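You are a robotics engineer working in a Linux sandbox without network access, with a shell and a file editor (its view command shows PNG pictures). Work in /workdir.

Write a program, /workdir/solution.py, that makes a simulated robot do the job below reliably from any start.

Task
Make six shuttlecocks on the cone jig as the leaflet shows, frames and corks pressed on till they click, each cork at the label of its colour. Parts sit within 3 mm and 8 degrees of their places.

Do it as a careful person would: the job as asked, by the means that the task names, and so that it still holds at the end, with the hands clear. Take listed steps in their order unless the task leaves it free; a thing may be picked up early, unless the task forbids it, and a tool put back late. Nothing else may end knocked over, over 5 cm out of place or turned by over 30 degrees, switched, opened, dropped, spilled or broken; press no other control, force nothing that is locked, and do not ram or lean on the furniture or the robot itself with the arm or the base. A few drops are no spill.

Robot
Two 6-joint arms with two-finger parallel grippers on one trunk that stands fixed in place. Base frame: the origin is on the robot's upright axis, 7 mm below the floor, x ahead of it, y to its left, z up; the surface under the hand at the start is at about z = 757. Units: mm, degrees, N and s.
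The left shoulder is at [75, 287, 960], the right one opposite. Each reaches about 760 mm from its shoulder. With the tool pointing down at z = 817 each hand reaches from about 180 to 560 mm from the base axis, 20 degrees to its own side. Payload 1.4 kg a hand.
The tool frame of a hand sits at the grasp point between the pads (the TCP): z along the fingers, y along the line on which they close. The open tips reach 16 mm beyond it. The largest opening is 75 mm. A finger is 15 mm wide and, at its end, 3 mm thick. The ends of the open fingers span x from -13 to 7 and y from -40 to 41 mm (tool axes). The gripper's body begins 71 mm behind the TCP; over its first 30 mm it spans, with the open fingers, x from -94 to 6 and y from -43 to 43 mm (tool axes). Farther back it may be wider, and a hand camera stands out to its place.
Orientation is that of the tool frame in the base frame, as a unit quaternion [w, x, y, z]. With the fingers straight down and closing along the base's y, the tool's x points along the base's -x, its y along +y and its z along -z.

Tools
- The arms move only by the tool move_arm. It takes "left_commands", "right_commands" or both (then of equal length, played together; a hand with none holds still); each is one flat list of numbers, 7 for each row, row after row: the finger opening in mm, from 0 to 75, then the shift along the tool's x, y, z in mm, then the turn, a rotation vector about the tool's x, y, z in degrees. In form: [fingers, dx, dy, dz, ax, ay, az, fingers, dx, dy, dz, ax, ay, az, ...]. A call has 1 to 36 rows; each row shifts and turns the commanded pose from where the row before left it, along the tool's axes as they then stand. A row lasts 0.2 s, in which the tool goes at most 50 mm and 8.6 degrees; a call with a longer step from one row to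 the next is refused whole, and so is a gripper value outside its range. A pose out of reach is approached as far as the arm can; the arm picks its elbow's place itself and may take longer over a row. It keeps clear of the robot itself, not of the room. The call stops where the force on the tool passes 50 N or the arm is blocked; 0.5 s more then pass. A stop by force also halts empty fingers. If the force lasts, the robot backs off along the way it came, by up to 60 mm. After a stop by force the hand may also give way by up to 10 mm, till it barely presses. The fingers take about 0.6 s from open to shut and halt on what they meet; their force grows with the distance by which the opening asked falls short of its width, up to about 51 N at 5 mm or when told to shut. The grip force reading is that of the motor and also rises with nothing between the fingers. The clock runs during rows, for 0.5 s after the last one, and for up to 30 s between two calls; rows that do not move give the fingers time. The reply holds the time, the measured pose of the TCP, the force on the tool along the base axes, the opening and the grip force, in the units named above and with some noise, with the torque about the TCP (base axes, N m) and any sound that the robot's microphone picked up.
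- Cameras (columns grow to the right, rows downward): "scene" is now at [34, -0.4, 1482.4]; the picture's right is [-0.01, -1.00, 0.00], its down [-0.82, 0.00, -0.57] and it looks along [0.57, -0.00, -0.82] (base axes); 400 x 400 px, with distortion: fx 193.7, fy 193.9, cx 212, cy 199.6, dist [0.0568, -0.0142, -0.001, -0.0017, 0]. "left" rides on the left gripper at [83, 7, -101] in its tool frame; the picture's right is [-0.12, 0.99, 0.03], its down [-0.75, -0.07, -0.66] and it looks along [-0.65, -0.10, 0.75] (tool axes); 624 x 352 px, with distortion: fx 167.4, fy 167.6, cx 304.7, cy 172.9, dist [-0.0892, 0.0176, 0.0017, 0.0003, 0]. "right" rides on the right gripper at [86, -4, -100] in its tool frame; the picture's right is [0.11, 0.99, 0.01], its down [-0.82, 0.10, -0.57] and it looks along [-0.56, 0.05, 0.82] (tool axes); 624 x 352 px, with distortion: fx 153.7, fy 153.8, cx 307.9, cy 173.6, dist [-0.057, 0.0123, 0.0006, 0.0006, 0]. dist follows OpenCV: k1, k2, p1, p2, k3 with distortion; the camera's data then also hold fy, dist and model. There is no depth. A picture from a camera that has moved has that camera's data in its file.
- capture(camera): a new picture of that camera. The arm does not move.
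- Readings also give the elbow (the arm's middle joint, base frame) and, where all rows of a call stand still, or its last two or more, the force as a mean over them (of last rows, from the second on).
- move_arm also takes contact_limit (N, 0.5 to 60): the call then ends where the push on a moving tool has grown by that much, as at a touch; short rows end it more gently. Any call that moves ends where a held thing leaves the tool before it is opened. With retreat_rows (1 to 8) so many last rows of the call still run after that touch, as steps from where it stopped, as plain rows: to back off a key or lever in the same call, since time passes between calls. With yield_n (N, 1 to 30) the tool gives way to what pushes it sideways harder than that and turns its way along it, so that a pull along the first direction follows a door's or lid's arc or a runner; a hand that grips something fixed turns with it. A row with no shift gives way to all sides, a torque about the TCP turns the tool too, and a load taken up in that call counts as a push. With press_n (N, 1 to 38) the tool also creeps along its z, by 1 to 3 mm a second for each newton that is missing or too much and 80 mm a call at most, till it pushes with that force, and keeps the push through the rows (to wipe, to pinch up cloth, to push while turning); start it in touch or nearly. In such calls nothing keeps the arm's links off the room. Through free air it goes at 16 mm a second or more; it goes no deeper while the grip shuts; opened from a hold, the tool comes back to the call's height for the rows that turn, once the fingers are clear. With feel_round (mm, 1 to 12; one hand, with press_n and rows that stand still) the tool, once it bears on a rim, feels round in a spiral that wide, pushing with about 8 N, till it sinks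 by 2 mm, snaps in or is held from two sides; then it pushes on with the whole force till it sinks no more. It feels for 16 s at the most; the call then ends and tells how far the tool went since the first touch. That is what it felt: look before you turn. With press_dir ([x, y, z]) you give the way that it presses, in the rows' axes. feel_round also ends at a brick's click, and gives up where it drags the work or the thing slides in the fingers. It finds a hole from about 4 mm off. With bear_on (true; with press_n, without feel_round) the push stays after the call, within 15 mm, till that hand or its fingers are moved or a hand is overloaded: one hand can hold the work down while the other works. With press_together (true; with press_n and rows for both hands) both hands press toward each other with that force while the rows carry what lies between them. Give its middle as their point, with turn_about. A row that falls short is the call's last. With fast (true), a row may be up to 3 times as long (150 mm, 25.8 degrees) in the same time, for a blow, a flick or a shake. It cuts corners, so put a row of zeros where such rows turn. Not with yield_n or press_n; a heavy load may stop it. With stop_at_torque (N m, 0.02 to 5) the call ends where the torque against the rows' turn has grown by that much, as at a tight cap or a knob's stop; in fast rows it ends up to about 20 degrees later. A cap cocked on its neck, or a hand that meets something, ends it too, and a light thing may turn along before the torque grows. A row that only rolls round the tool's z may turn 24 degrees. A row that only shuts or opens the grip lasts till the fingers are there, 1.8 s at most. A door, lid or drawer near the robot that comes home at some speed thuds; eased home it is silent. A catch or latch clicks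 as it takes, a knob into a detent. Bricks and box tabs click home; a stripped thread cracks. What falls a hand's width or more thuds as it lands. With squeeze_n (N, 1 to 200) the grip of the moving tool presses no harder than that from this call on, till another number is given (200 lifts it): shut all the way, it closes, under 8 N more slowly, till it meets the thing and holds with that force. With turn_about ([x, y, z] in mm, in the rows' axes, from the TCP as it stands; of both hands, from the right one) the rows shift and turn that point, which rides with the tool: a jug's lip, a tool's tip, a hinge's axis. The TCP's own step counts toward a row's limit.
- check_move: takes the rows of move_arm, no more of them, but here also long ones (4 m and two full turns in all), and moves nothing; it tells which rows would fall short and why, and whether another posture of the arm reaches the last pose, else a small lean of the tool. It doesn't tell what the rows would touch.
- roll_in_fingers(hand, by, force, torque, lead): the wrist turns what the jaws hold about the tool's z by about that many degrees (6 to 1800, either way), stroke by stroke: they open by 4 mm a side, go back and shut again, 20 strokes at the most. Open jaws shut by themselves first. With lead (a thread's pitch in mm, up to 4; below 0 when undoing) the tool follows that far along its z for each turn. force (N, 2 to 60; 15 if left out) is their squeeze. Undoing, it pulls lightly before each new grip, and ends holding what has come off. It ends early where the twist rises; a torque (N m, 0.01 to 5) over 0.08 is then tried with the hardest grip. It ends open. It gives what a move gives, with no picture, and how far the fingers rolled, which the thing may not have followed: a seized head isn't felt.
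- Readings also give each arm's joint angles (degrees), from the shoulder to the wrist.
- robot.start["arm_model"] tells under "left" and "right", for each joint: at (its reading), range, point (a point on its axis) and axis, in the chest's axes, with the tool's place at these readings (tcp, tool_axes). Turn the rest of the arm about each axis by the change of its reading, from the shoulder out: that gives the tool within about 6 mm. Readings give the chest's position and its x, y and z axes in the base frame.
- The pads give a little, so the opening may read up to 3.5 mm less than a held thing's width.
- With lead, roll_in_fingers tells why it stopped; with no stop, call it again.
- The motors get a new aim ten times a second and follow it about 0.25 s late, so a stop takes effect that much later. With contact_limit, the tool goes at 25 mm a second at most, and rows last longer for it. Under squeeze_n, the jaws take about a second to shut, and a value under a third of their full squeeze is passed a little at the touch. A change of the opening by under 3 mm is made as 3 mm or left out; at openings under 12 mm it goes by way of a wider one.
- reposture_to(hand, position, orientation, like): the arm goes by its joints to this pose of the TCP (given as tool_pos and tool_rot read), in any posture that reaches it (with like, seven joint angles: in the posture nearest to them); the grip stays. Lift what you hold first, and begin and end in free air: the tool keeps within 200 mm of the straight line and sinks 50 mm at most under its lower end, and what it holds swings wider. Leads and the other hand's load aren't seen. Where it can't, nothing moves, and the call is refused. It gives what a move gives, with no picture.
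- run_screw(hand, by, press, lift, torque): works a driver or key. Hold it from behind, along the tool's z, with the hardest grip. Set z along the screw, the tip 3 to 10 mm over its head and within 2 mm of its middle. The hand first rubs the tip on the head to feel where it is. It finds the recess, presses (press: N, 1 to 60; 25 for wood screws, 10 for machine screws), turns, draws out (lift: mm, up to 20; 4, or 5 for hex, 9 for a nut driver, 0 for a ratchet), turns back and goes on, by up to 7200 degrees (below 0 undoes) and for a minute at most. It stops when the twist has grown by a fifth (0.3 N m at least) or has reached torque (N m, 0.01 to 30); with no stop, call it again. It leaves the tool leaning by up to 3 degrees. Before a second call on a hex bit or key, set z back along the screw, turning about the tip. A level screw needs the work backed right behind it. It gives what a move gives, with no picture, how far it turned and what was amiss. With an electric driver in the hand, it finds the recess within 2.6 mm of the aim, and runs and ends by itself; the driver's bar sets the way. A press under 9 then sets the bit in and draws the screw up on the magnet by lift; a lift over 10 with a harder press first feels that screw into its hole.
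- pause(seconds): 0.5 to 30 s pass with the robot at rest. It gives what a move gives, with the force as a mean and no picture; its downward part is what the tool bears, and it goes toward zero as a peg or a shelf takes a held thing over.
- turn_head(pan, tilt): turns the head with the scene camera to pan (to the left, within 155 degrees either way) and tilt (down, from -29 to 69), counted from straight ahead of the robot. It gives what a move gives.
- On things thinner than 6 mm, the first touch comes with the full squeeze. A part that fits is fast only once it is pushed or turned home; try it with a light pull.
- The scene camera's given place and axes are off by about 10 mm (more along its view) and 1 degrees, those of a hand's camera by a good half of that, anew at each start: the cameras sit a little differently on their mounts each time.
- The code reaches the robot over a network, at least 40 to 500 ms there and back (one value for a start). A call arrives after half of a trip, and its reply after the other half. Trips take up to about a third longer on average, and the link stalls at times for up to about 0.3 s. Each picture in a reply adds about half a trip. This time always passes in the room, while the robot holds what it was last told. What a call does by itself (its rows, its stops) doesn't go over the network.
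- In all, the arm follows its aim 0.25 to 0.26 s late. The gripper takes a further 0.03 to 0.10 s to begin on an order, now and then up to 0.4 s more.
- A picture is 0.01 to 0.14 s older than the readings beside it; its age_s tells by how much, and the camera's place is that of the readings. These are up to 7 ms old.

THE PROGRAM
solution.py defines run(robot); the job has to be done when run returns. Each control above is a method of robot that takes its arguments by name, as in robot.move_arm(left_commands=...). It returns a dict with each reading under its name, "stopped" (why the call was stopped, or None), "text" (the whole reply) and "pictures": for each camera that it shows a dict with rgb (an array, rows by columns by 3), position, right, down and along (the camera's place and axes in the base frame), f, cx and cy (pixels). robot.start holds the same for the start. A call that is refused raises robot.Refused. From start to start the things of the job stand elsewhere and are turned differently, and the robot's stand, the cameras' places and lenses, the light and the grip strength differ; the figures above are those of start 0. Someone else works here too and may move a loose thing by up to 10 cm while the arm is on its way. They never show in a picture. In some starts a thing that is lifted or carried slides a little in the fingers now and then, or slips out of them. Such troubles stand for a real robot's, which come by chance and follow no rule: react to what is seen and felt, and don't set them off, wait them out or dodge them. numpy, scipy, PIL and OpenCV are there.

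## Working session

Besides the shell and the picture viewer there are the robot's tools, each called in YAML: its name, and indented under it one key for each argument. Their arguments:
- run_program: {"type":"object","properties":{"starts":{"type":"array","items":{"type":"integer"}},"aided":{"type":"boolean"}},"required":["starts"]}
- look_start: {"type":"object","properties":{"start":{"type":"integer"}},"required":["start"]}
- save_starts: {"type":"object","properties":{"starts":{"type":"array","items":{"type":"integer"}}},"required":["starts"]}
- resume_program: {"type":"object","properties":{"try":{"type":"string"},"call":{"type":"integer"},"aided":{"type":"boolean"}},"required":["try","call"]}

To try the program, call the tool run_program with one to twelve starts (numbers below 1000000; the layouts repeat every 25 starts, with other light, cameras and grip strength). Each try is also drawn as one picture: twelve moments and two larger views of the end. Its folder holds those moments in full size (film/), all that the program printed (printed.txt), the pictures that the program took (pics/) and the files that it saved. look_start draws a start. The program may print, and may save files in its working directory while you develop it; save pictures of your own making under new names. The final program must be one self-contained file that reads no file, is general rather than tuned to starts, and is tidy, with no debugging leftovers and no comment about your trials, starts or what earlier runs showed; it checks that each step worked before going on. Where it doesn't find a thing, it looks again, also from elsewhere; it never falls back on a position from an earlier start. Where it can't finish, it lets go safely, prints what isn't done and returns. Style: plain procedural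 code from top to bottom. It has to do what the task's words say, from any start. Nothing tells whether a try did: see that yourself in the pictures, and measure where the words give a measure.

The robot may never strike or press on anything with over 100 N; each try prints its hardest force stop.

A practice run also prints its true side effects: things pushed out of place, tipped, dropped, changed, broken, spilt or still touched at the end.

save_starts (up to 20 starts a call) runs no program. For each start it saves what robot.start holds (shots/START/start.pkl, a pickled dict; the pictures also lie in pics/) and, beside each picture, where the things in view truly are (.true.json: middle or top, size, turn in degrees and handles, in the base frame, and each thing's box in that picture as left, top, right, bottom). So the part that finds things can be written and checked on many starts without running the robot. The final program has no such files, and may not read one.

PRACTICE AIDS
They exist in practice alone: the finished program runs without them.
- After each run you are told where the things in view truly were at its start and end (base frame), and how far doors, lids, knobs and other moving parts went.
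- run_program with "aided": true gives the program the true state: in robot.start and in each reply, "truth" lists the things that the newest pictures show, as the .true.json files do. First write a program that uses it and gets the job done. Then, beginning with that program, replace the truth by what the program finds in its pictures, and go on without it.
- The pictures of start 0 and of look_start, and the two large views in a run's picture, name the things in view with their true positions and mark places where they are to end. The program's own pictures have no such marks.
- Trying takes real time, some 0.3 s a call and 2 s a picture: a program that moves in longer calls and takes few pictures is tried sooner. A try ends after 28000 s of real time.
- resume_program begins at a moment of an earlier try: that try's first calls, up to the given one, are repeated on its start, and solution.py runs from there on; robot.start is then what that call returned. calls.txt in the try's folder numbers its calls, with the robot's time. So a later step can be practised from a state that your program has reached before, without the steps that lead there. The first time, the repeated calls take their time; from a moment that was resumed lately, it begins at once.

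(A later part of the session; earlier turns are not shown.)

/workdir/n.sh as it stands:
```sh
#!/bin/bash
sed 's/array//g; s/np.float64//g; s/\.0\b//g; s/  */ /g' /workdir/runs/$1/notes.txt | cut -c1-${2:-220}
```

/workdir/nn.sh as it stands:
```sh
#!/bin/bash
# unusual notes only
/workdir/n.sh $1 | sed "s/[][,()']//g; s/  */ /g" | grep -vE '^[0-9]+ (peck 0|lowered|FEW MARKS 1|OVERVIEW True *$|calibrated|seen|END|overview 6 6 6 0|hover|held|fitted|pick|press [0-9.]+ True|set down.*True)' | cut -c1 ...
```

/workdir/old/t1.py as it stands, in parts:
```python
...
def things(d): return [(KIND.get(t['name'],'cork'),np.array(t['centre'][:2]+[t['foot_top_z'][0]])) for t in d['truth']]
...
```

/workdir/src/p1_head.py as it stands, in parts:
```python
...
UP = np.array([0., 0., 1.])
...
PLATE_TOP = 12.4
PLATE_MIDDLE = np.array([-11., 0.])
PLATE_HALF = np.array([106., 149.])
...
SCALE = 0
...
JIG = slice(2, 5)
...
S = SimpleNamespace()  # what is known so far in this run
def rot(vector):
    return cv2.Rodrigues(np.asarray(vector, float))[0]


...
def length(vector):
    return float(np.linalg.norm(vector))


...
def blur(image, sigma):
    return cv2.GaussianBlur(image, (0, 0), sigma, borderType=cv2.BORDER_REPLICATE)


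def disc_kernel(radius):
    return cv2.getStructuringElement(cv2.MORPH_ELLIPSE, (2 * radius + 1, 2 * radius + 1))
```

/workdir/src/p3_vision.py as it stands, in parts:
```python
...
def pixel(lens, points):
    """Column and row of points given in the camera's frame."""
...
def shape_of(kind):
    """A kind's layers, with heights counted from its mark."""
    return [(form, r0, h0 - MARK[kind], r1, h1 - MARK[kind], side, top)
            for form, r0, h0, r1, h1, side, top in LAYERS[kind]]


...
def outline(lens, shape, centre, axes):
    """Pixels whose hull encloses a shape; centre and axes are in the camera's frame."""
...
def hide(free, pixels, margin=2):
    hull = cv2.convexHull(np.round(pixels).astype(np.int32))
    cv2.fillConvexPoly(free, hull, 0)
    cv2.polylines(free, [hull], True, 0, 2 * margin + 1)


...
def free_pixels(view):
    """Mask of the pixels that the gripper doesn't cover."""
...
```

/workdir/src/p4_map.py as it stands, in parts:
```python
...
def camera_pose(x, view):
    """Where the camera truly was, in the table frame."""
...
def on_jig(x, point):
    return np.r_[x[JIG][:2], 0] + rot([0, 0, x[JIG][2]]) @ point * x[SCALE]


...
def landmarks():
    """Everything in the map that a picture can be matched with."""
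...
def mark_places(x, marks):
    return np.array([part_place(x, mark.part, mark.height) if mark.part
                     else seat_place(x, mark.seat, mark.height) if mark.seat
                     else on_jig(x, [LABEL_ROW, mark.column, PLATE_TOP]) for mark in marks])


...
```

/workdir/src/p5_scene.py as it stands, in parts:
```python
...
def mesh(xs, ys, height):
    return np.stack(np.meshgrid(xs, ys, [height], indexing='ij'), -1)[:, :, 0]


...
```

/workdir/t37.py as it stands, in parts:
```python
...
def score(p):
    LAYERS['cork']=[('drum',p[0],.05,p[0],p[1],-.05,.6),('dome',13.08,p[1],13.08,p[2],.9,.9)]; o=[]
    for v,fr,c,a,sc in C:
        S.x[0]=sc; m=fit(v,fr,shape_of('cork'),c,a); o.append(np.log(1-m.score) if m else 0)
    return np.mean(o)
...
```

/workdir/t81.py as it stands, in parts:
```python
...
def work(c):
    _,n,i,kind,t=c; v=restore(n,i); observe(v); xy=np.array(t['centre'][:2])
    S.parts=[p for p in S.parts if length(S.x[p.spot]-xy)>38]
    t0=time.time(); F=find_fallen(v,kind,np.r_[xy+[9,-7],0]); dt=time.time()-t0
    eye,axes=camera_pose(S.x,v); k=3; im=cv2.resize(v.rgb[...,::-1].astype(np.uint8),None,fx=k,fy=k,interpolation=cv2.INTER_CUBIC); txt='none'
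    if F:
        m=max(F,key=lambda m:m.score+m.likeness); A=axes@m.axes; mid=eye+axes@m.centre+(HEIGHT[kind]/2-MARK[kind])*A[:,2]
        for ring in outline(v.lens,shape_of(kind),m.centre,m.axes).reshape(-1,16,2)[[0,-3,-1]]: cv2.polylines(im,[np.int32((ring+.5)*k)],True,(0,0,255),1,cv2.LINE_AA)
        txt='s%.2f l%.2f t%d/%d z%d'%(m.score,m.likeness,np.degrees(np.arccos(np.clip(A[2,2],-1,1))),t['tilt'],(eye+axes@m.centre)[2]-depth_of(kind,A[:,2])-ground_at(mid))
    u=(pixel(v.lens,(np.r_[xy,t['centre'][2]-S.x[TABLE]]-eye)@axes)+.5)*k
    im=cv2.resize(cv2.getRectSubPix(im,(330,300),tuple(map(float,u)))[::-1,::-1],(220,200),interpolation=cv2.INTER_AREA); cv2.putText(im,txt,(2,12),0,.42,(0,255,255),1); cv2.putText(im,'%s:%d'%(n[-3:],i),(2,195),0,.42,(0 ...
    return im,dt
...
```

View /workdir/v/a.png

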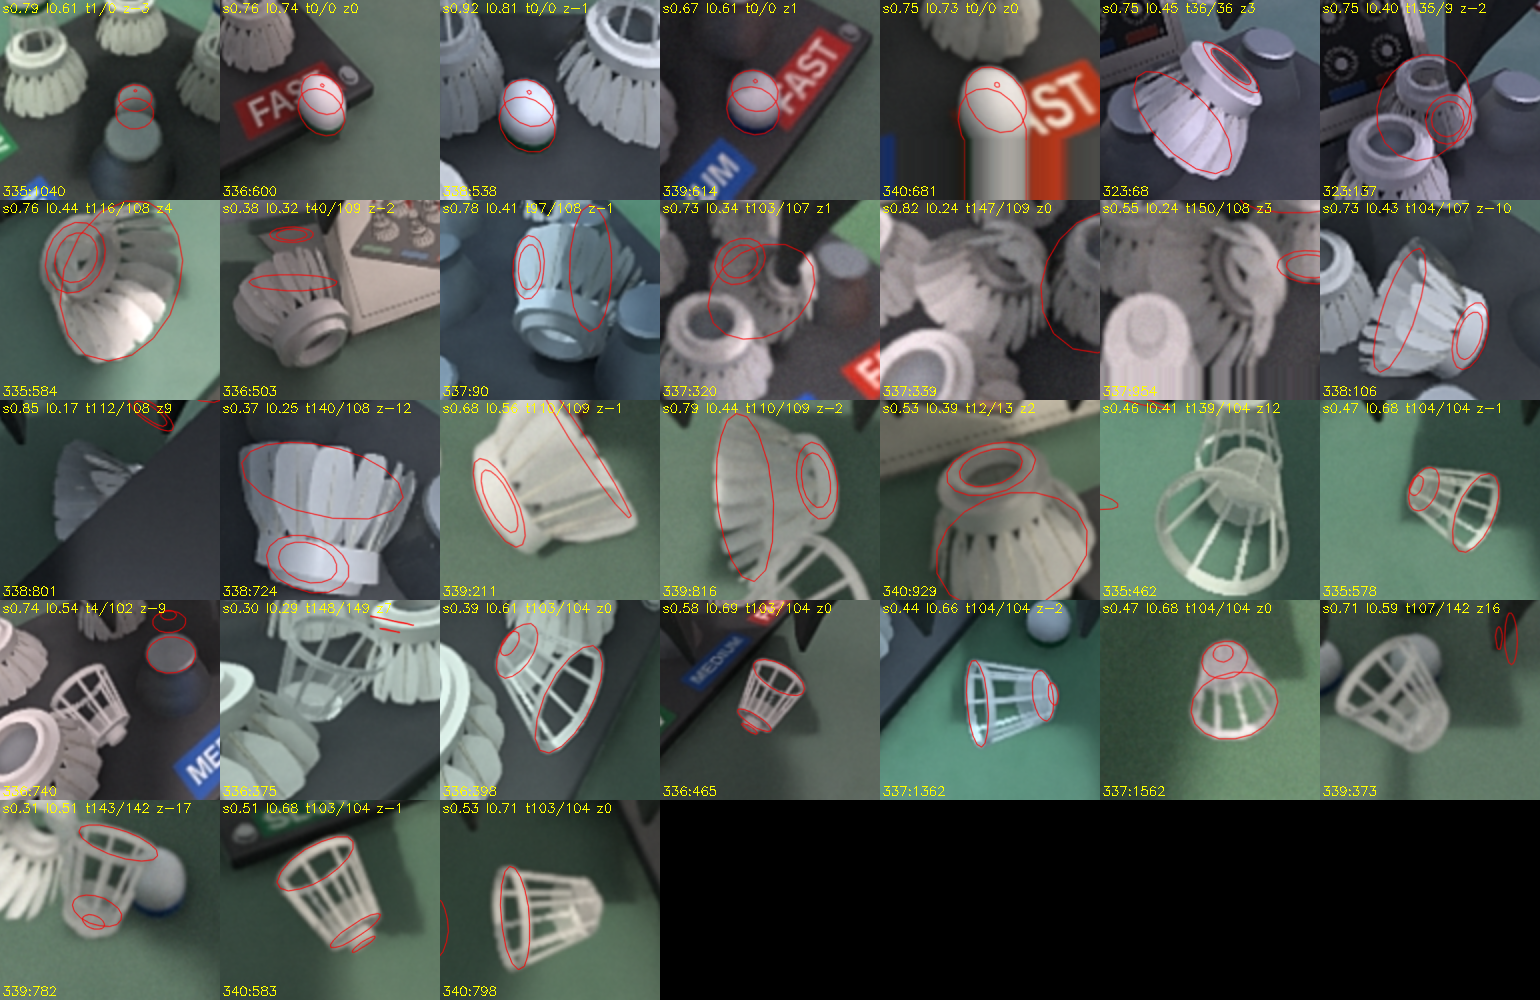

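```bash
cd /workdir && cat > fall.py <<'E'
LEANINGS = ((0, 360), (20, 45), (40, 24), (106, 15), (145, 24), (180, 360))


def depth_of(kind, axis):
    """How far the lowest point of a part lies under its mark when its axis points this way."""
    rings = [ring for layer in shape_of(kind) for ring in (layer[1:3], layer[3:5])]
    return max(radius * length(axis[:2]) - height * axis[2] for radius, height in rings) * S.x[SCALE]


def ground_under(places):
    """The points of the jig's plate or of the table that lie under places."""
    on_plate = (places - on_jig(S.x, np.r_[PLATE_MIDDLE, 0])) @ rot([0, 0, S.x[JIG][2]]) / S.x[SCALE]
    return places * [1, 1, 0] + np.outer(np.all(np.abs(on_plate[:, :2]) < PLATE_HALF, 1), PLATE_TOP * S.x[SCALE] * UP)


def unmapped_edges(view):
    """A picture's edges, as vectors toward their pale side, without those of the mapped things."""
    (eye, axes), free, marks = camera_pose(S.x, view), free_pixels(view), landmarks()
    for mark, place in zip(marks, mark_places(S.x, marks)):
        if (mark.part or mark.seat and mark.seat.level) and (place - eye) @ axes[:, 2] > 20:
            hide(free, outline(view.lens, mark.shape, (place - eye) @ axes, axes.T))
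    image = np.log(blur(cv2.morphologyEx(view.rgb.min(2), cv2.MORPH_CLOSE, disc_kernel(CL)), SG) + 12)
    slopes = np.dstack(np.gradient(image)[::-1])
    slopes *= (free / np.hypot(np.linalg.norm(slopes, axis=2), G0))[..., None]
    return SimpleNamespace(lens=view.lens, eye=eye, axes=axes, slopes=slopes)
CL,SG,G0=2,1.3,.04

def contour_match(sights, kind, places, axes):
    """How clearly pictures show a part's contour, for each of some places close to one another."""
    scores = []
    for sight in sights:
        centres = (places - sight.eye) @ sight.axes
        middle = centres.mean(0)
        hull = cv2.convexHull(np.float32(outline(sight.lens, shape_of(kind), middle, sight.axes.T @ axes)))[:, 0]
        sides = np.tile(np.roll(hull, -1, 0) - hull, (3, 1))
        points = np.tile(hull, (3, 1)) + sides * np.repeat([[.17], [.5], [.83]], len(hull), 0)
        points = points + pixel(sight.lens, centres)[:, None] - pixel(sight.lens, middle)
        lengths = np.linalg.norm(sides, axis=1)
        inward = (cv2.remap(sight.slopes, np.float32(points), None, cv2.INTER_LINEAR) * sides[:, ::-1]) @ [-1, 1] / lengths
        scores.append(np.maximum(inward, 0) ** 3 @ lengths / lengths.sum() * (middle[2] > 30))
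    return np.mean(scores, 0)


def find_fallen(sights, kind, around, reach):
    """The place and the axes that best explain unmapped edges as a part lying about, and their score."""
    options, near = [], mesh(*[np.arange(-14, 15, 2)] * 2, 0).reshape(-1, 3)
    for tile in mesh(*[np.arange(-reach, reach + 1, 30)] * 2, 0).reshape(-1, 3):
        ground = ground_under(around + tile + near)
        for lean, step in LEANINGS[:1 if kind == 'cork' else None]:
            for heading in range(0, 360, step):
                axes = rot([0, 0, np.radians(heading)]) @ rot([0, np.radians(lean), 0])
                places = ground + depth_of(kind, axes[:, 2]) * UP
                scores = contour_match(sights, kind, places, axes)
                options.append((scores.max(), places[np.argmax(scores)], axes))
    options.sort(key=lambda option: -option[0])
    return [refine(sights, kind, place, axes) for _, place, axes in options[:12]]


def refine(sights, kind, place, axes):
    def posed(change):
        return place + change[:3], axes @ rot(np.r_[change[3:] / 25, 0])

    def misfit(change):
        place, axes = posed(change)
        return -contour_match(sights, kind, place[None], axes)[0] + 2e-4 * change @ change

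    best = minimize(misfit, np.zeros(5), method='Nelder-Mead', options={'initial_simplex': 3 * np.eye(6, 5), 'xatol': .1})
    return (-best.fun, *posed(best.x))
from scipy.optimize import minimize
E
python3 - <<'E'
s=open('/workdir/t81.py').read()
s=s.replace("F=find_fallen(v,kind,np.r_[xy+[9,-7],0])","F=find_fallen([unmapped_edges(v)],kind,np.r_[xy+[9,-7],0],45)")
s=s.replace("m=max(F,key=lambda m:m.score+m.likeness);","b=max(F,key=lambda m:m[0]); m=SimpleNamespace(score=b[0],likeness=max([f[0] for f in F if f[2][:,2]@b[2][:,2]<.85 or length(f[1]-b[1])>15],default=0),centre=(b[1]-eye)@axes,axes=axes.T@b[2]);").replace("ground_at(mid)","ground_under(mid[None])[0,2]")
open('/workdir/t81.py','w').write(s)
E
rm v/a.png; time python3 t81.py
```

```text
31
1.4065096378326416
real	0m25.482s
user	0m49.273s
sys	0m0.308s
```

View /workdir/v/a.png

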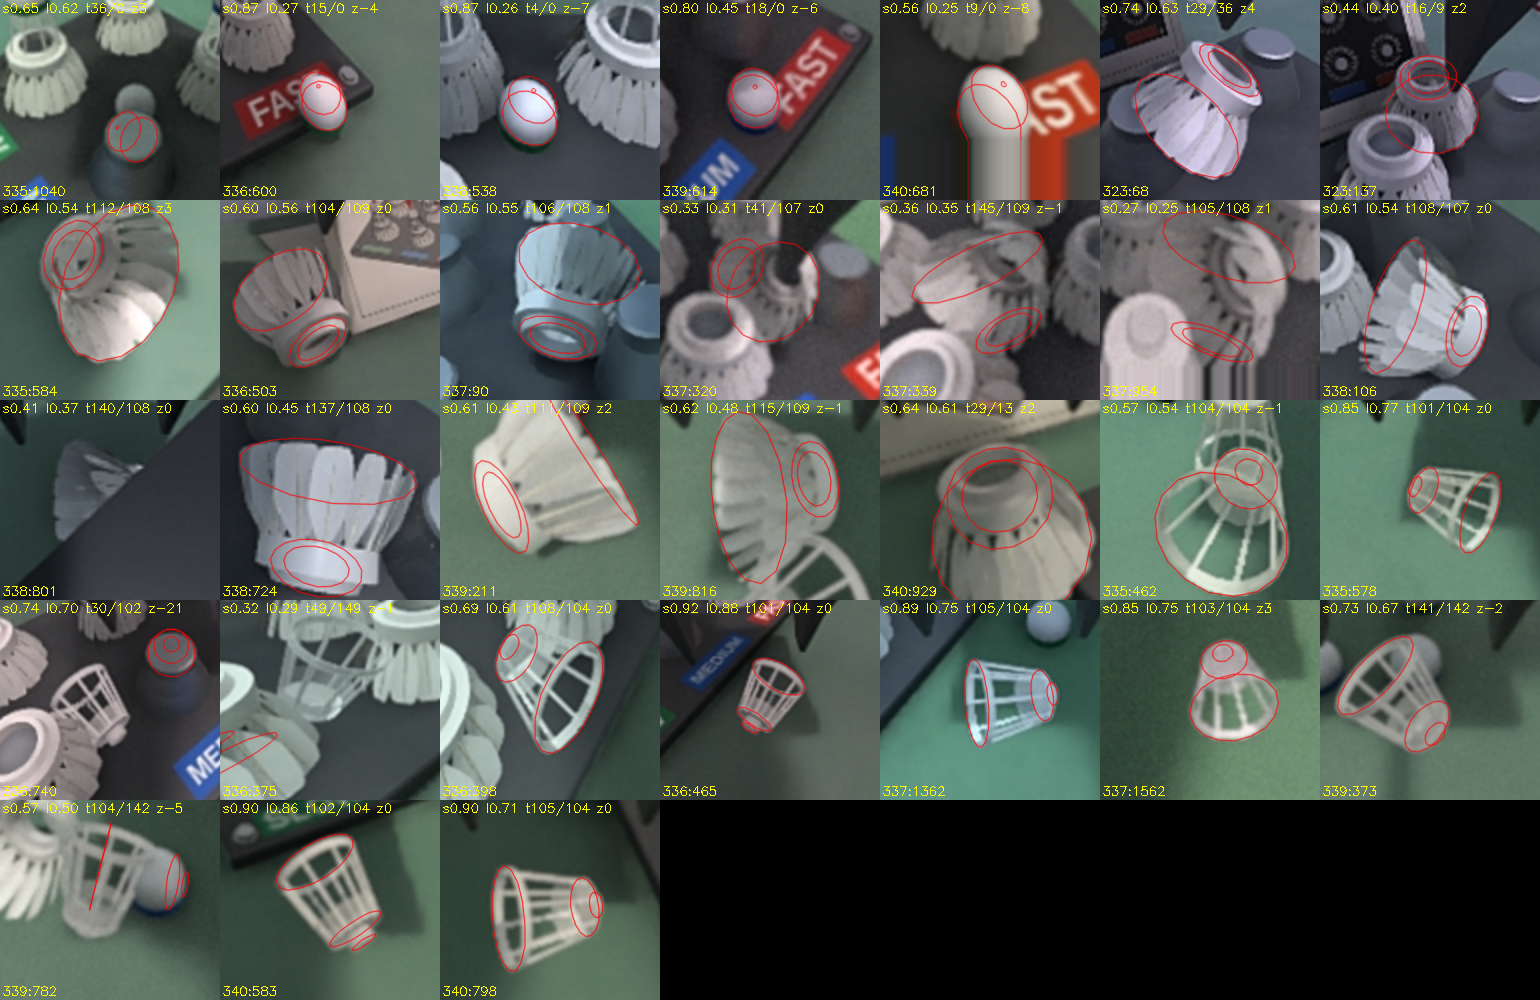

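```bash
cd /workdir && for n in 335 336 337 338 339 340; do echo "== $n: $(./nn.sh 037_start$n 46 | grep -E 'BAD WIDTH|IDENTIFIED|REFIT|NO WAY|NOT THERE|set down|Trace|Error' | sed 's/\.[0-9]*//g' | head -24| paste -sd';')"; done; grep -n "rot(\[0, 0, np.radians" src/*.py | grep -v say | wc -l
```

```text
== 335: 80 BAD WIDTH 58 False;106 NOT THERE crown 349 68;208 REFIT crown;219 BAD WIDTH 31 True;230 REFIT crown;240 BAD WIDTH 31 True;251 REFIT crown;262 BAD WIDTH 31 True;301 NOT THERE crown 340 87;405 NOT THERE cork 525 302 ;508 NOT THERE frame 326 -203;514 NOT THERE frame 357 -272;524 NOT THERE cork 527 297;530 NOT THERE frame 353 -272 ;536 NOT THERE crown 341 86;572 NOT THERE cork 532 298;578 NOT THERE frame 358 -269;584 NOT THERE crown 346 91;594 NOT THERE frame 356 -270;600 NOT THERE cork 532 300;606 NOT THERE crown 343 88;805 NOT THERE crown 341 87;811 NOT THERE frame 524 288;817 NOT THERE crown 345 -261
== 336: 74 NOT THERE frame 689 241;150 REFIT crown;177 NOT THERE crown 616 -172;210 NOT THERE frame 702 244;283 NOT THERE frame 674 249;293 NOT THERE frame 682 251;428 NOT THERE frame 371 96;465 NOT THERE cork 370 108;472 NOT THERE cork 381 84;479 NOT THERE frame 693 245;487 NOT THERE frame 375 95;497 NOT THERE frame 357 95;503 NOT THERE crown 666 248;513 NOT THERE crown 670 248;519 NOT THERE crown 365 97;726 REFIT crown;737 BAD WIDTH 30 True;749 NOT THERE crown 678 246;755 NOT THERE frame 366 93;765 NOT THERE crown 673 248;771 NOT THERE frame 362 94;781 NOT THERE cork 360 103 ;787 NOT THERE crown 678 251;797 NOT THERE frame 365 92
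== 337: 176 REFIT crown;186 BAD WIDTH 30 True;199 NOT THERE cork 732 267;205 NOT THERE frame 763 318;212 NOT THERE cork 655 144;218 NOT THERE crown 619 90;225 NOT THERE cork 596 30;231 NOT THERE cork 716 218;237 NOT THERE cork 731 279 ;244 NOT THERE cork 597 29;258 NOT THERE cork 422 -454;345 NOT THERE cork 731 268;352 NOT THERE cork 597 30;358 NOT THERE cork 723 255;365 NOT THERE frame 596 -49;371 NOT THERE cork 730 280 ;377 NOT THERE cork 647 127;383 NOT THERE frame 745 332;390 NOT THERE frame 603 85;402 NOT THERE cork 569 -2;408 NOT THERE cork 731 323;414 NOT THERE crown 714 275;427 NOT THERE crown 629 147;433 NOT THERE frame 668 212
== 338: 50 NOT THERE crown 251 29;56 IDENTIFIED cork frame 467 -56 456 -66;154 NOT THERE frame 199 62;189 NOT THERE frame 203 62;250 NOT THERE frame 201 63;260 NOT THERE frame 201 62;660 NOT THERE frame 203 62;670 NOT THERE frame 200 64;680 NOT THERE frame 201 63;702 REFIT crown;712 BAD WIDTH 29 True;721 REFIT crown;733 BAD WIDTH 29 True;742 REFIT crown;753 BAD WIDTH 29 True;771 NOT THERE frame 203 62;781 NOT THERE frame 203 63;791 NOT THERE frame 202 62;801 NOT THERE frame 205 62;811 NOT THERE frame 203 64;821 NOT THERE frame 202 62
== 339: 149 REFIT crown;157 BAD WIDTH 33 True;166 REFIT crown;177 BAD WIDTH 33 True;186 REFIT crown;195 BAD WIDTH 33 True;211 NOT THERE frame 558 -188;373 NOT THERE cork 368 -252;432 IDENTIFIED cork frame 540 -111 522 -;512 BAD WIDTH 44 False;729 NOT THERE cork 382 -286;739 NOT THERE cork 380 -284;746 NOT THERE crown 390 -216;760 NOT THERE cork 382 -285;766 NOT THERE crown 390 -216;776 NOT THERE crown 391 -215;782 NOT THERE frame 370 -275;809 NOT THERE cork 379 -284;816 NOT THERE crown 391 -216;826 NOT THERE cork 382 -286 ;832 NOT THERE crown 390 -216;842 NOT THERE crown 391 -215;848 NOT THERE frame 370 -274
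== 340: 29 IDENTIFIED cork frame 611 -188 595 -1;85 IDENTIFIED cork frame 610 -187 594 -1;91 NOT THERE crown 630 223;97 IDENTIFIED cork frame 610 -186 594 -1;196 NOT THERE crown 348 78;227 NOT THERE crown 636 221;293 NOT THERE crown 635 222;303 NOT THERE crown 633 223;449 NOT THERE frame 513 265;455 NOT THERE frame 372 170;539 NOT THERE frame 371 174;545 NOT THERE frame 511 269;551 NOT THERE crown 629 230;561 NOT THERE frame 373 165;567 NOT THERE frame 517 266;573 NOT THERE crown 628 225 ;583 NOT THERE frame 367 170;589 NOT THERE frame 508 265;595 NOT THERE crown 626 226;776 NOT THERE crown 628 232;782 NOT THERE frame 370 172;788 NOT THERE frame 508 269;798 NOT THERE cork 513 258;804 NOT THERE frame 376 166
8
```

```bash
cd /workdir && ls && wc -l src/*.py && cat src/p1_head.py && cat b.sh && cat mkfinal.py
```

```text
all.sh
b.sh
dev.py
ds
ds.py
e1.py
e10.py
e11.py
e12.py
e2.py
e3.py
e4.py
e5.py
e6.py
e7.py
e8.py
e9.py
ed.py
fall.py
fin.py
geo.py
load.py
m.py
mk.py
mkfinal.py
mont.py
n.sh
nn.sh
old
ov.py
pics
pm.py
rp.py
runs
shots
solution.py
src
st1.py
start0
t12.py
t13.py
t14.py
t15.py
t16.py
t17.py
t18.py
t20.py
t21.py
t22.py
t23.py
t24.py
t25.py
t26.py
t27.py
t28.py
t29.py
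t30.py
t31.py
t32.py
t33.py
t34.py
t35.py
t36.py
t37.py
t38.py
t39.py
t40.py
t41.py
t42.py
t43.py
t44.py
t45.py
t46.py
t47.py
t48.py
t49.py
t50.py
t51.py
t52.py
t53.py
t54.py
t55.py
t56.py
t57.py
t58.py
t59.py
t60.py
t61.py
t62.py
t63.py
t64.py
t65.py
t66.py
t67.py
t68.py
t69.py
t70.py
t71.py
t72.py
t73.py
t74.py
t75.py
t76.py
t77.py
t78.py
t79.py
t80.py
t81.py
tr.py
v
x0.py
x1.py
x2.py
x20.py
x21.py
x22.py
x3.py
x30.py
x31.py
x32.py
x33.py
x4.py
x5.py
x6.py
xd.py
xdrop.py
xr.py
  137 src/p1_head.py
  110 src/p2_kin.py
  322 src/p3_vision.py
  320 src/p4_map.py
  167 src/p5_scene.py
   91 src/p6_move.py
  236 src/p7_plan.py
  465 src/p8_job.py
 1848 total
"""Builds six shuttlecocks on the cone jig: all crowns, then all frames, then all corks.

The arms' readings are off by millimetres and degrees, so every picture is matched with drawn
models of the parts, and a Kalman filter keeps both a map of the table and the arms' errors.
Places are in the table frame: x and y as in the base frame, z = 0 on the table top.
Lengths are in mm. Sizes of the work are nominal and get multiplied by the estimated scale.
"""
from itertools import combinations
from types import SimpleNamespace

import cv2
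import numpy as np
from scipy import ndimage
from scipy.optimize import linear_sum_assignment
from scipy.spatial.transform import Rotation

HANDS = ('left', 'right')
SIDE = {'left': 1, 'right': -1}
KINDS = ('crown', 'frame', 'cork')
COLOURS = ('red', 'green', 'blue')
UP = np.array([0., 0., 1.])

# Bodies of revolution, drawn from the bottom up. A layer is (form, lower radius, lower height,
# upper radius, upper height, brightness of its side, brightness of its top).
LAYERS = {
    'crown': [('skirt', 31.3, 2.8, 21.5, 27.9, .6, .6), ('drum', 20.9, 27.9, 20.9, 36.6, .7, 1.),
              ('drum', 16.7, 36.6, 16.7, 39.9, .8, 1.), ('well', 11.9, 32.5, 11.9, 39.9, .5, 0.)],
    'frame': [('ring', 19.8, 0., 19.8, 2.8, 1.1, 1.1), ('ribs', 19., 2.5, 12.3, 34., .25, .25),
              ('skirt', 13.6, 27.5, 12.3, 34.5, .55, .55), ('drum', 12.4, 34., 12.3, 34.5, .7, .8),
              ('drum', 5.55, 34.5, 5.55, 40.6, .65, .8)],
    'cork': [('drum', 13.35, .05, 13.35, 5.85, -.05, .6), ('dome', 13.08, 5.85, 13.08, 9.83, .9, .9)],
    'cone': [('skirt', 26.8, .3, 15.65, 28.6, .15, .15), ('drum', 15.65, 28.6, 15.65, 33.6, .1, .7)],
    'label': [('label', 37., 0., 37., 0., 1., .7)],
}
MARK = {'crown': 37., 'frame': 20., 'cork': 12., 'cone': 33.6, 'label': 0.}  # height measured
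RADIUS = {'crown': 32., 'frame': 20., 'cork': 13.5}
HEIGHT = {'crown': 40., 'frame': 40.6, 'cork': 23.}
RING_BORE = 17.6
LABEL_HALF = (11.15, 34.85)
TEXT_HALF = (6.9, 30.6)

# The jig, from the middle of its six cones.
PLATE_TOP = 12.4
PLATE_MIDDLE = np.array([-11., 0.])
PLATE_HALF = np.array([106., 149.])
CONE_ROWS = (45., -45.)
CONE_COLUMNS = (95., 0., -95.)
LABEL_ROW = -97.5
SEATED = {'cone': PLATE_TOP, 'crown': 14.2, 'frame': 50.6, 'cork': 85.7}  # height of each foot when home
LOOSE = {'crown': 0., 'frame': 2., 'cork': 3.}  # higher by this when it merely lies on its seat
ENTERED = {'crown': 2.9, 'frame': 3.2, 'cork': 3.3}  # at most this much higher before the press
PERCHED = {'crown': 5.2, 'frame': 4.6, 'cork': 5.6}  # higher by this when it stands on the rim

LEAFLET_LEAN = np.radians(27)
WALL_GAP = 6.  # from the table's left edge

# Ways to look over the table: the head's pan and tilt, and x, y, z and tilt of the waiting hands.
OUTLOOKS = ((0, 58, {'left': (260, 320, 310, 25), 'right': (260, -400, 310, 25)}),
            (-12, 52, {'left': (330, 330, 400, 50), 'right': (170, -530, 330, 25)}),
            (10, 63, {'left': (220, 325, 320, 28), 'right': (240, -520, 400, 45)}))

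# Poses from which the left hand looks at the jig, mirrored for the right one: x, y, z, tilt, swing.
CALIBRATION_POSES = ((400, 250, 210, 10, -15), (420, 100, 170, 10, 0), (330, 150, 130, 20, 25), (430, 300, 130, 5, -20))

# The arms.
SHOULDER_HEIGHT = 960.
UPPER_ARM = 264.
FOREARM = np.array([245., 0., 60.])
STRAIGHT_ELBOW = np.arctan2(FOREARM[2], FOREARM[0])
WRIST = 74.
WRIST_TO_TCP = np.array([-44., 0., -166.3])
FLIP = np.diag([-1., 1., -1.])
JOINT_LIMITS = np.radians([140, 113, 156, 84, 80, 110])
STIFFNESS = np.array([75., 72., 72., 9.3, 9.3, 9.3]) * 1000  # N mm per radian
TRIM_LIMIT = .15  # radians; the most by which a joint makes up for an error of the arm's base
FRICTION = np.radians([.12, .5, .25, .15, .15, .15])
SHIVER = np.radians([.35, .75, -.7, .45, .45, .4])

# Gripping: crowns by the collar, frames by the peg with the tips on the hub, and corks by their
# straight side with the tips on the table.
TIP_CORNER = np.array([7., 0., 15.3])
TIP_HEIGHT = {'crown': 29.3, 'frame': 34.5, 'cork': 0.}
TIP_RISE = {'crown': 3., 'frame': 0., 'cork': 12.}  # how much higher the tips still get a hold
SQUEEZE = {'crown': 20., 'frame': 200., 'cork': 200.}
GRIP_WIDTH = {'crown': 41., 'frame': 10.1, 'cork': 25.5}
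OPEN_WIDTH = {'crown': 57., 'frame': 17.5, 'cork': 41.}
RELAY_COST = 8.  # of setting a part down on the way, in the units of best_yaw
PECKS = ((0, 0), (0, 0), (1.4, 0), (-1.4, 0), (.7, 1.2), (-.7, -1.2), (-.7, 1.2), (.7, -1.2), (2.8, 0), (-2.8, 0),
         (2.1, 1.2), (-2.1, -1.2), (-2.1, 1.2), (2.1, -1.2))
PRESS_FORCES = (5., 10., 14., 18., 21., 24., 27., 30., 33., 36., 39.)
WRIST_STRAIN = .3  # radians; not far beyond this the arm counts as blocked

# Outline of the two fingers as the hand camera sees it: tool x, distance from the pad, tool z.
FINGERS = np.array([
    [[3.3, 25.3, -68.2], [5.6, 23.8, -50.6], [6.3, 7.5, -12.6], [5.8, 2.9, 15.], [4.5, .7, 17.],
     [-8., -.1, 13.4], [-49.7, 2.1, -35.6]],
    [[6.2, 25.2, -60.6], [6.4, 25., -54.5], [6.3, 7.5, -12.4], [6.2, 2.6, 15.], [4.9, .4, 16.],
     [-7., -.1, 13.9], [-52.9, 2.2, -40.5]]])

# Layout of the filter's state, and of each arm's share of it.
SCALE = 0
TABLE = 1
JIG = slice(2, 5)
SCENE = slice(5, 11)
ARM = {'left': slice(11, 38), 'right': slice(38, 65)}
FIRST_SPOT = 65
MOST_PARTS = 24
BASE, JOINTS, SAG, MOUNT, PLAY = (slice(0, 6), slice(6, 12), slice(12, 15), slice(15, 21),
                                  slice(21, 27))

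S = SimpleNamespace()  # what is known so far in this run


def rot(vector):
    return cv2.Rodrigues(np.asarray(vector, float))[0]


def turn_of(matrix):
    return Rotation.from_matrix(matrix).as_rotvec()


def length(vector):
    return float(np.linalg.norm(vector))


def unit(vector):
    return vector / (length(vector) + 1e-12)


def blur(image, sigma):
    return cv2.GaussianBlur(image, (0, 0), sigma, borderType=cv2.BORDER_REPLICATE)


def disc_kernel(radius):
    return cv2.getStructuringElement(cv2.MORPH_ELLIPSE, (2 * radius + 1, 2 * radius + 1))


#!/bin/bash
cd /workdir; cat src/p*.py dev.py "$@" > solution.py; python3 -c "import solution"
import glob,re
s=''.join(open(f).read().rstrip('\n')+'\n\n\n' for f in sorted(glob.glob('/workdir/src/p*.py')))
s=s.replace("""    agreed = observe(view, free)
    if len(agreed) < 2: say('FEW MARKS', len(agreed), bool(S.held))
    return agreed
""","    observe(view, free)\n")
s=re.sub(r"    else:\n +say\('HELD UNFIT'.*\n","",s)
s=re.sub(r"(?m)^ +say\(.*\n","",s)
assert 'say(' not in s
open('/workdir/solution.py','w').write(s.rstrip('\n')+'\n')
```

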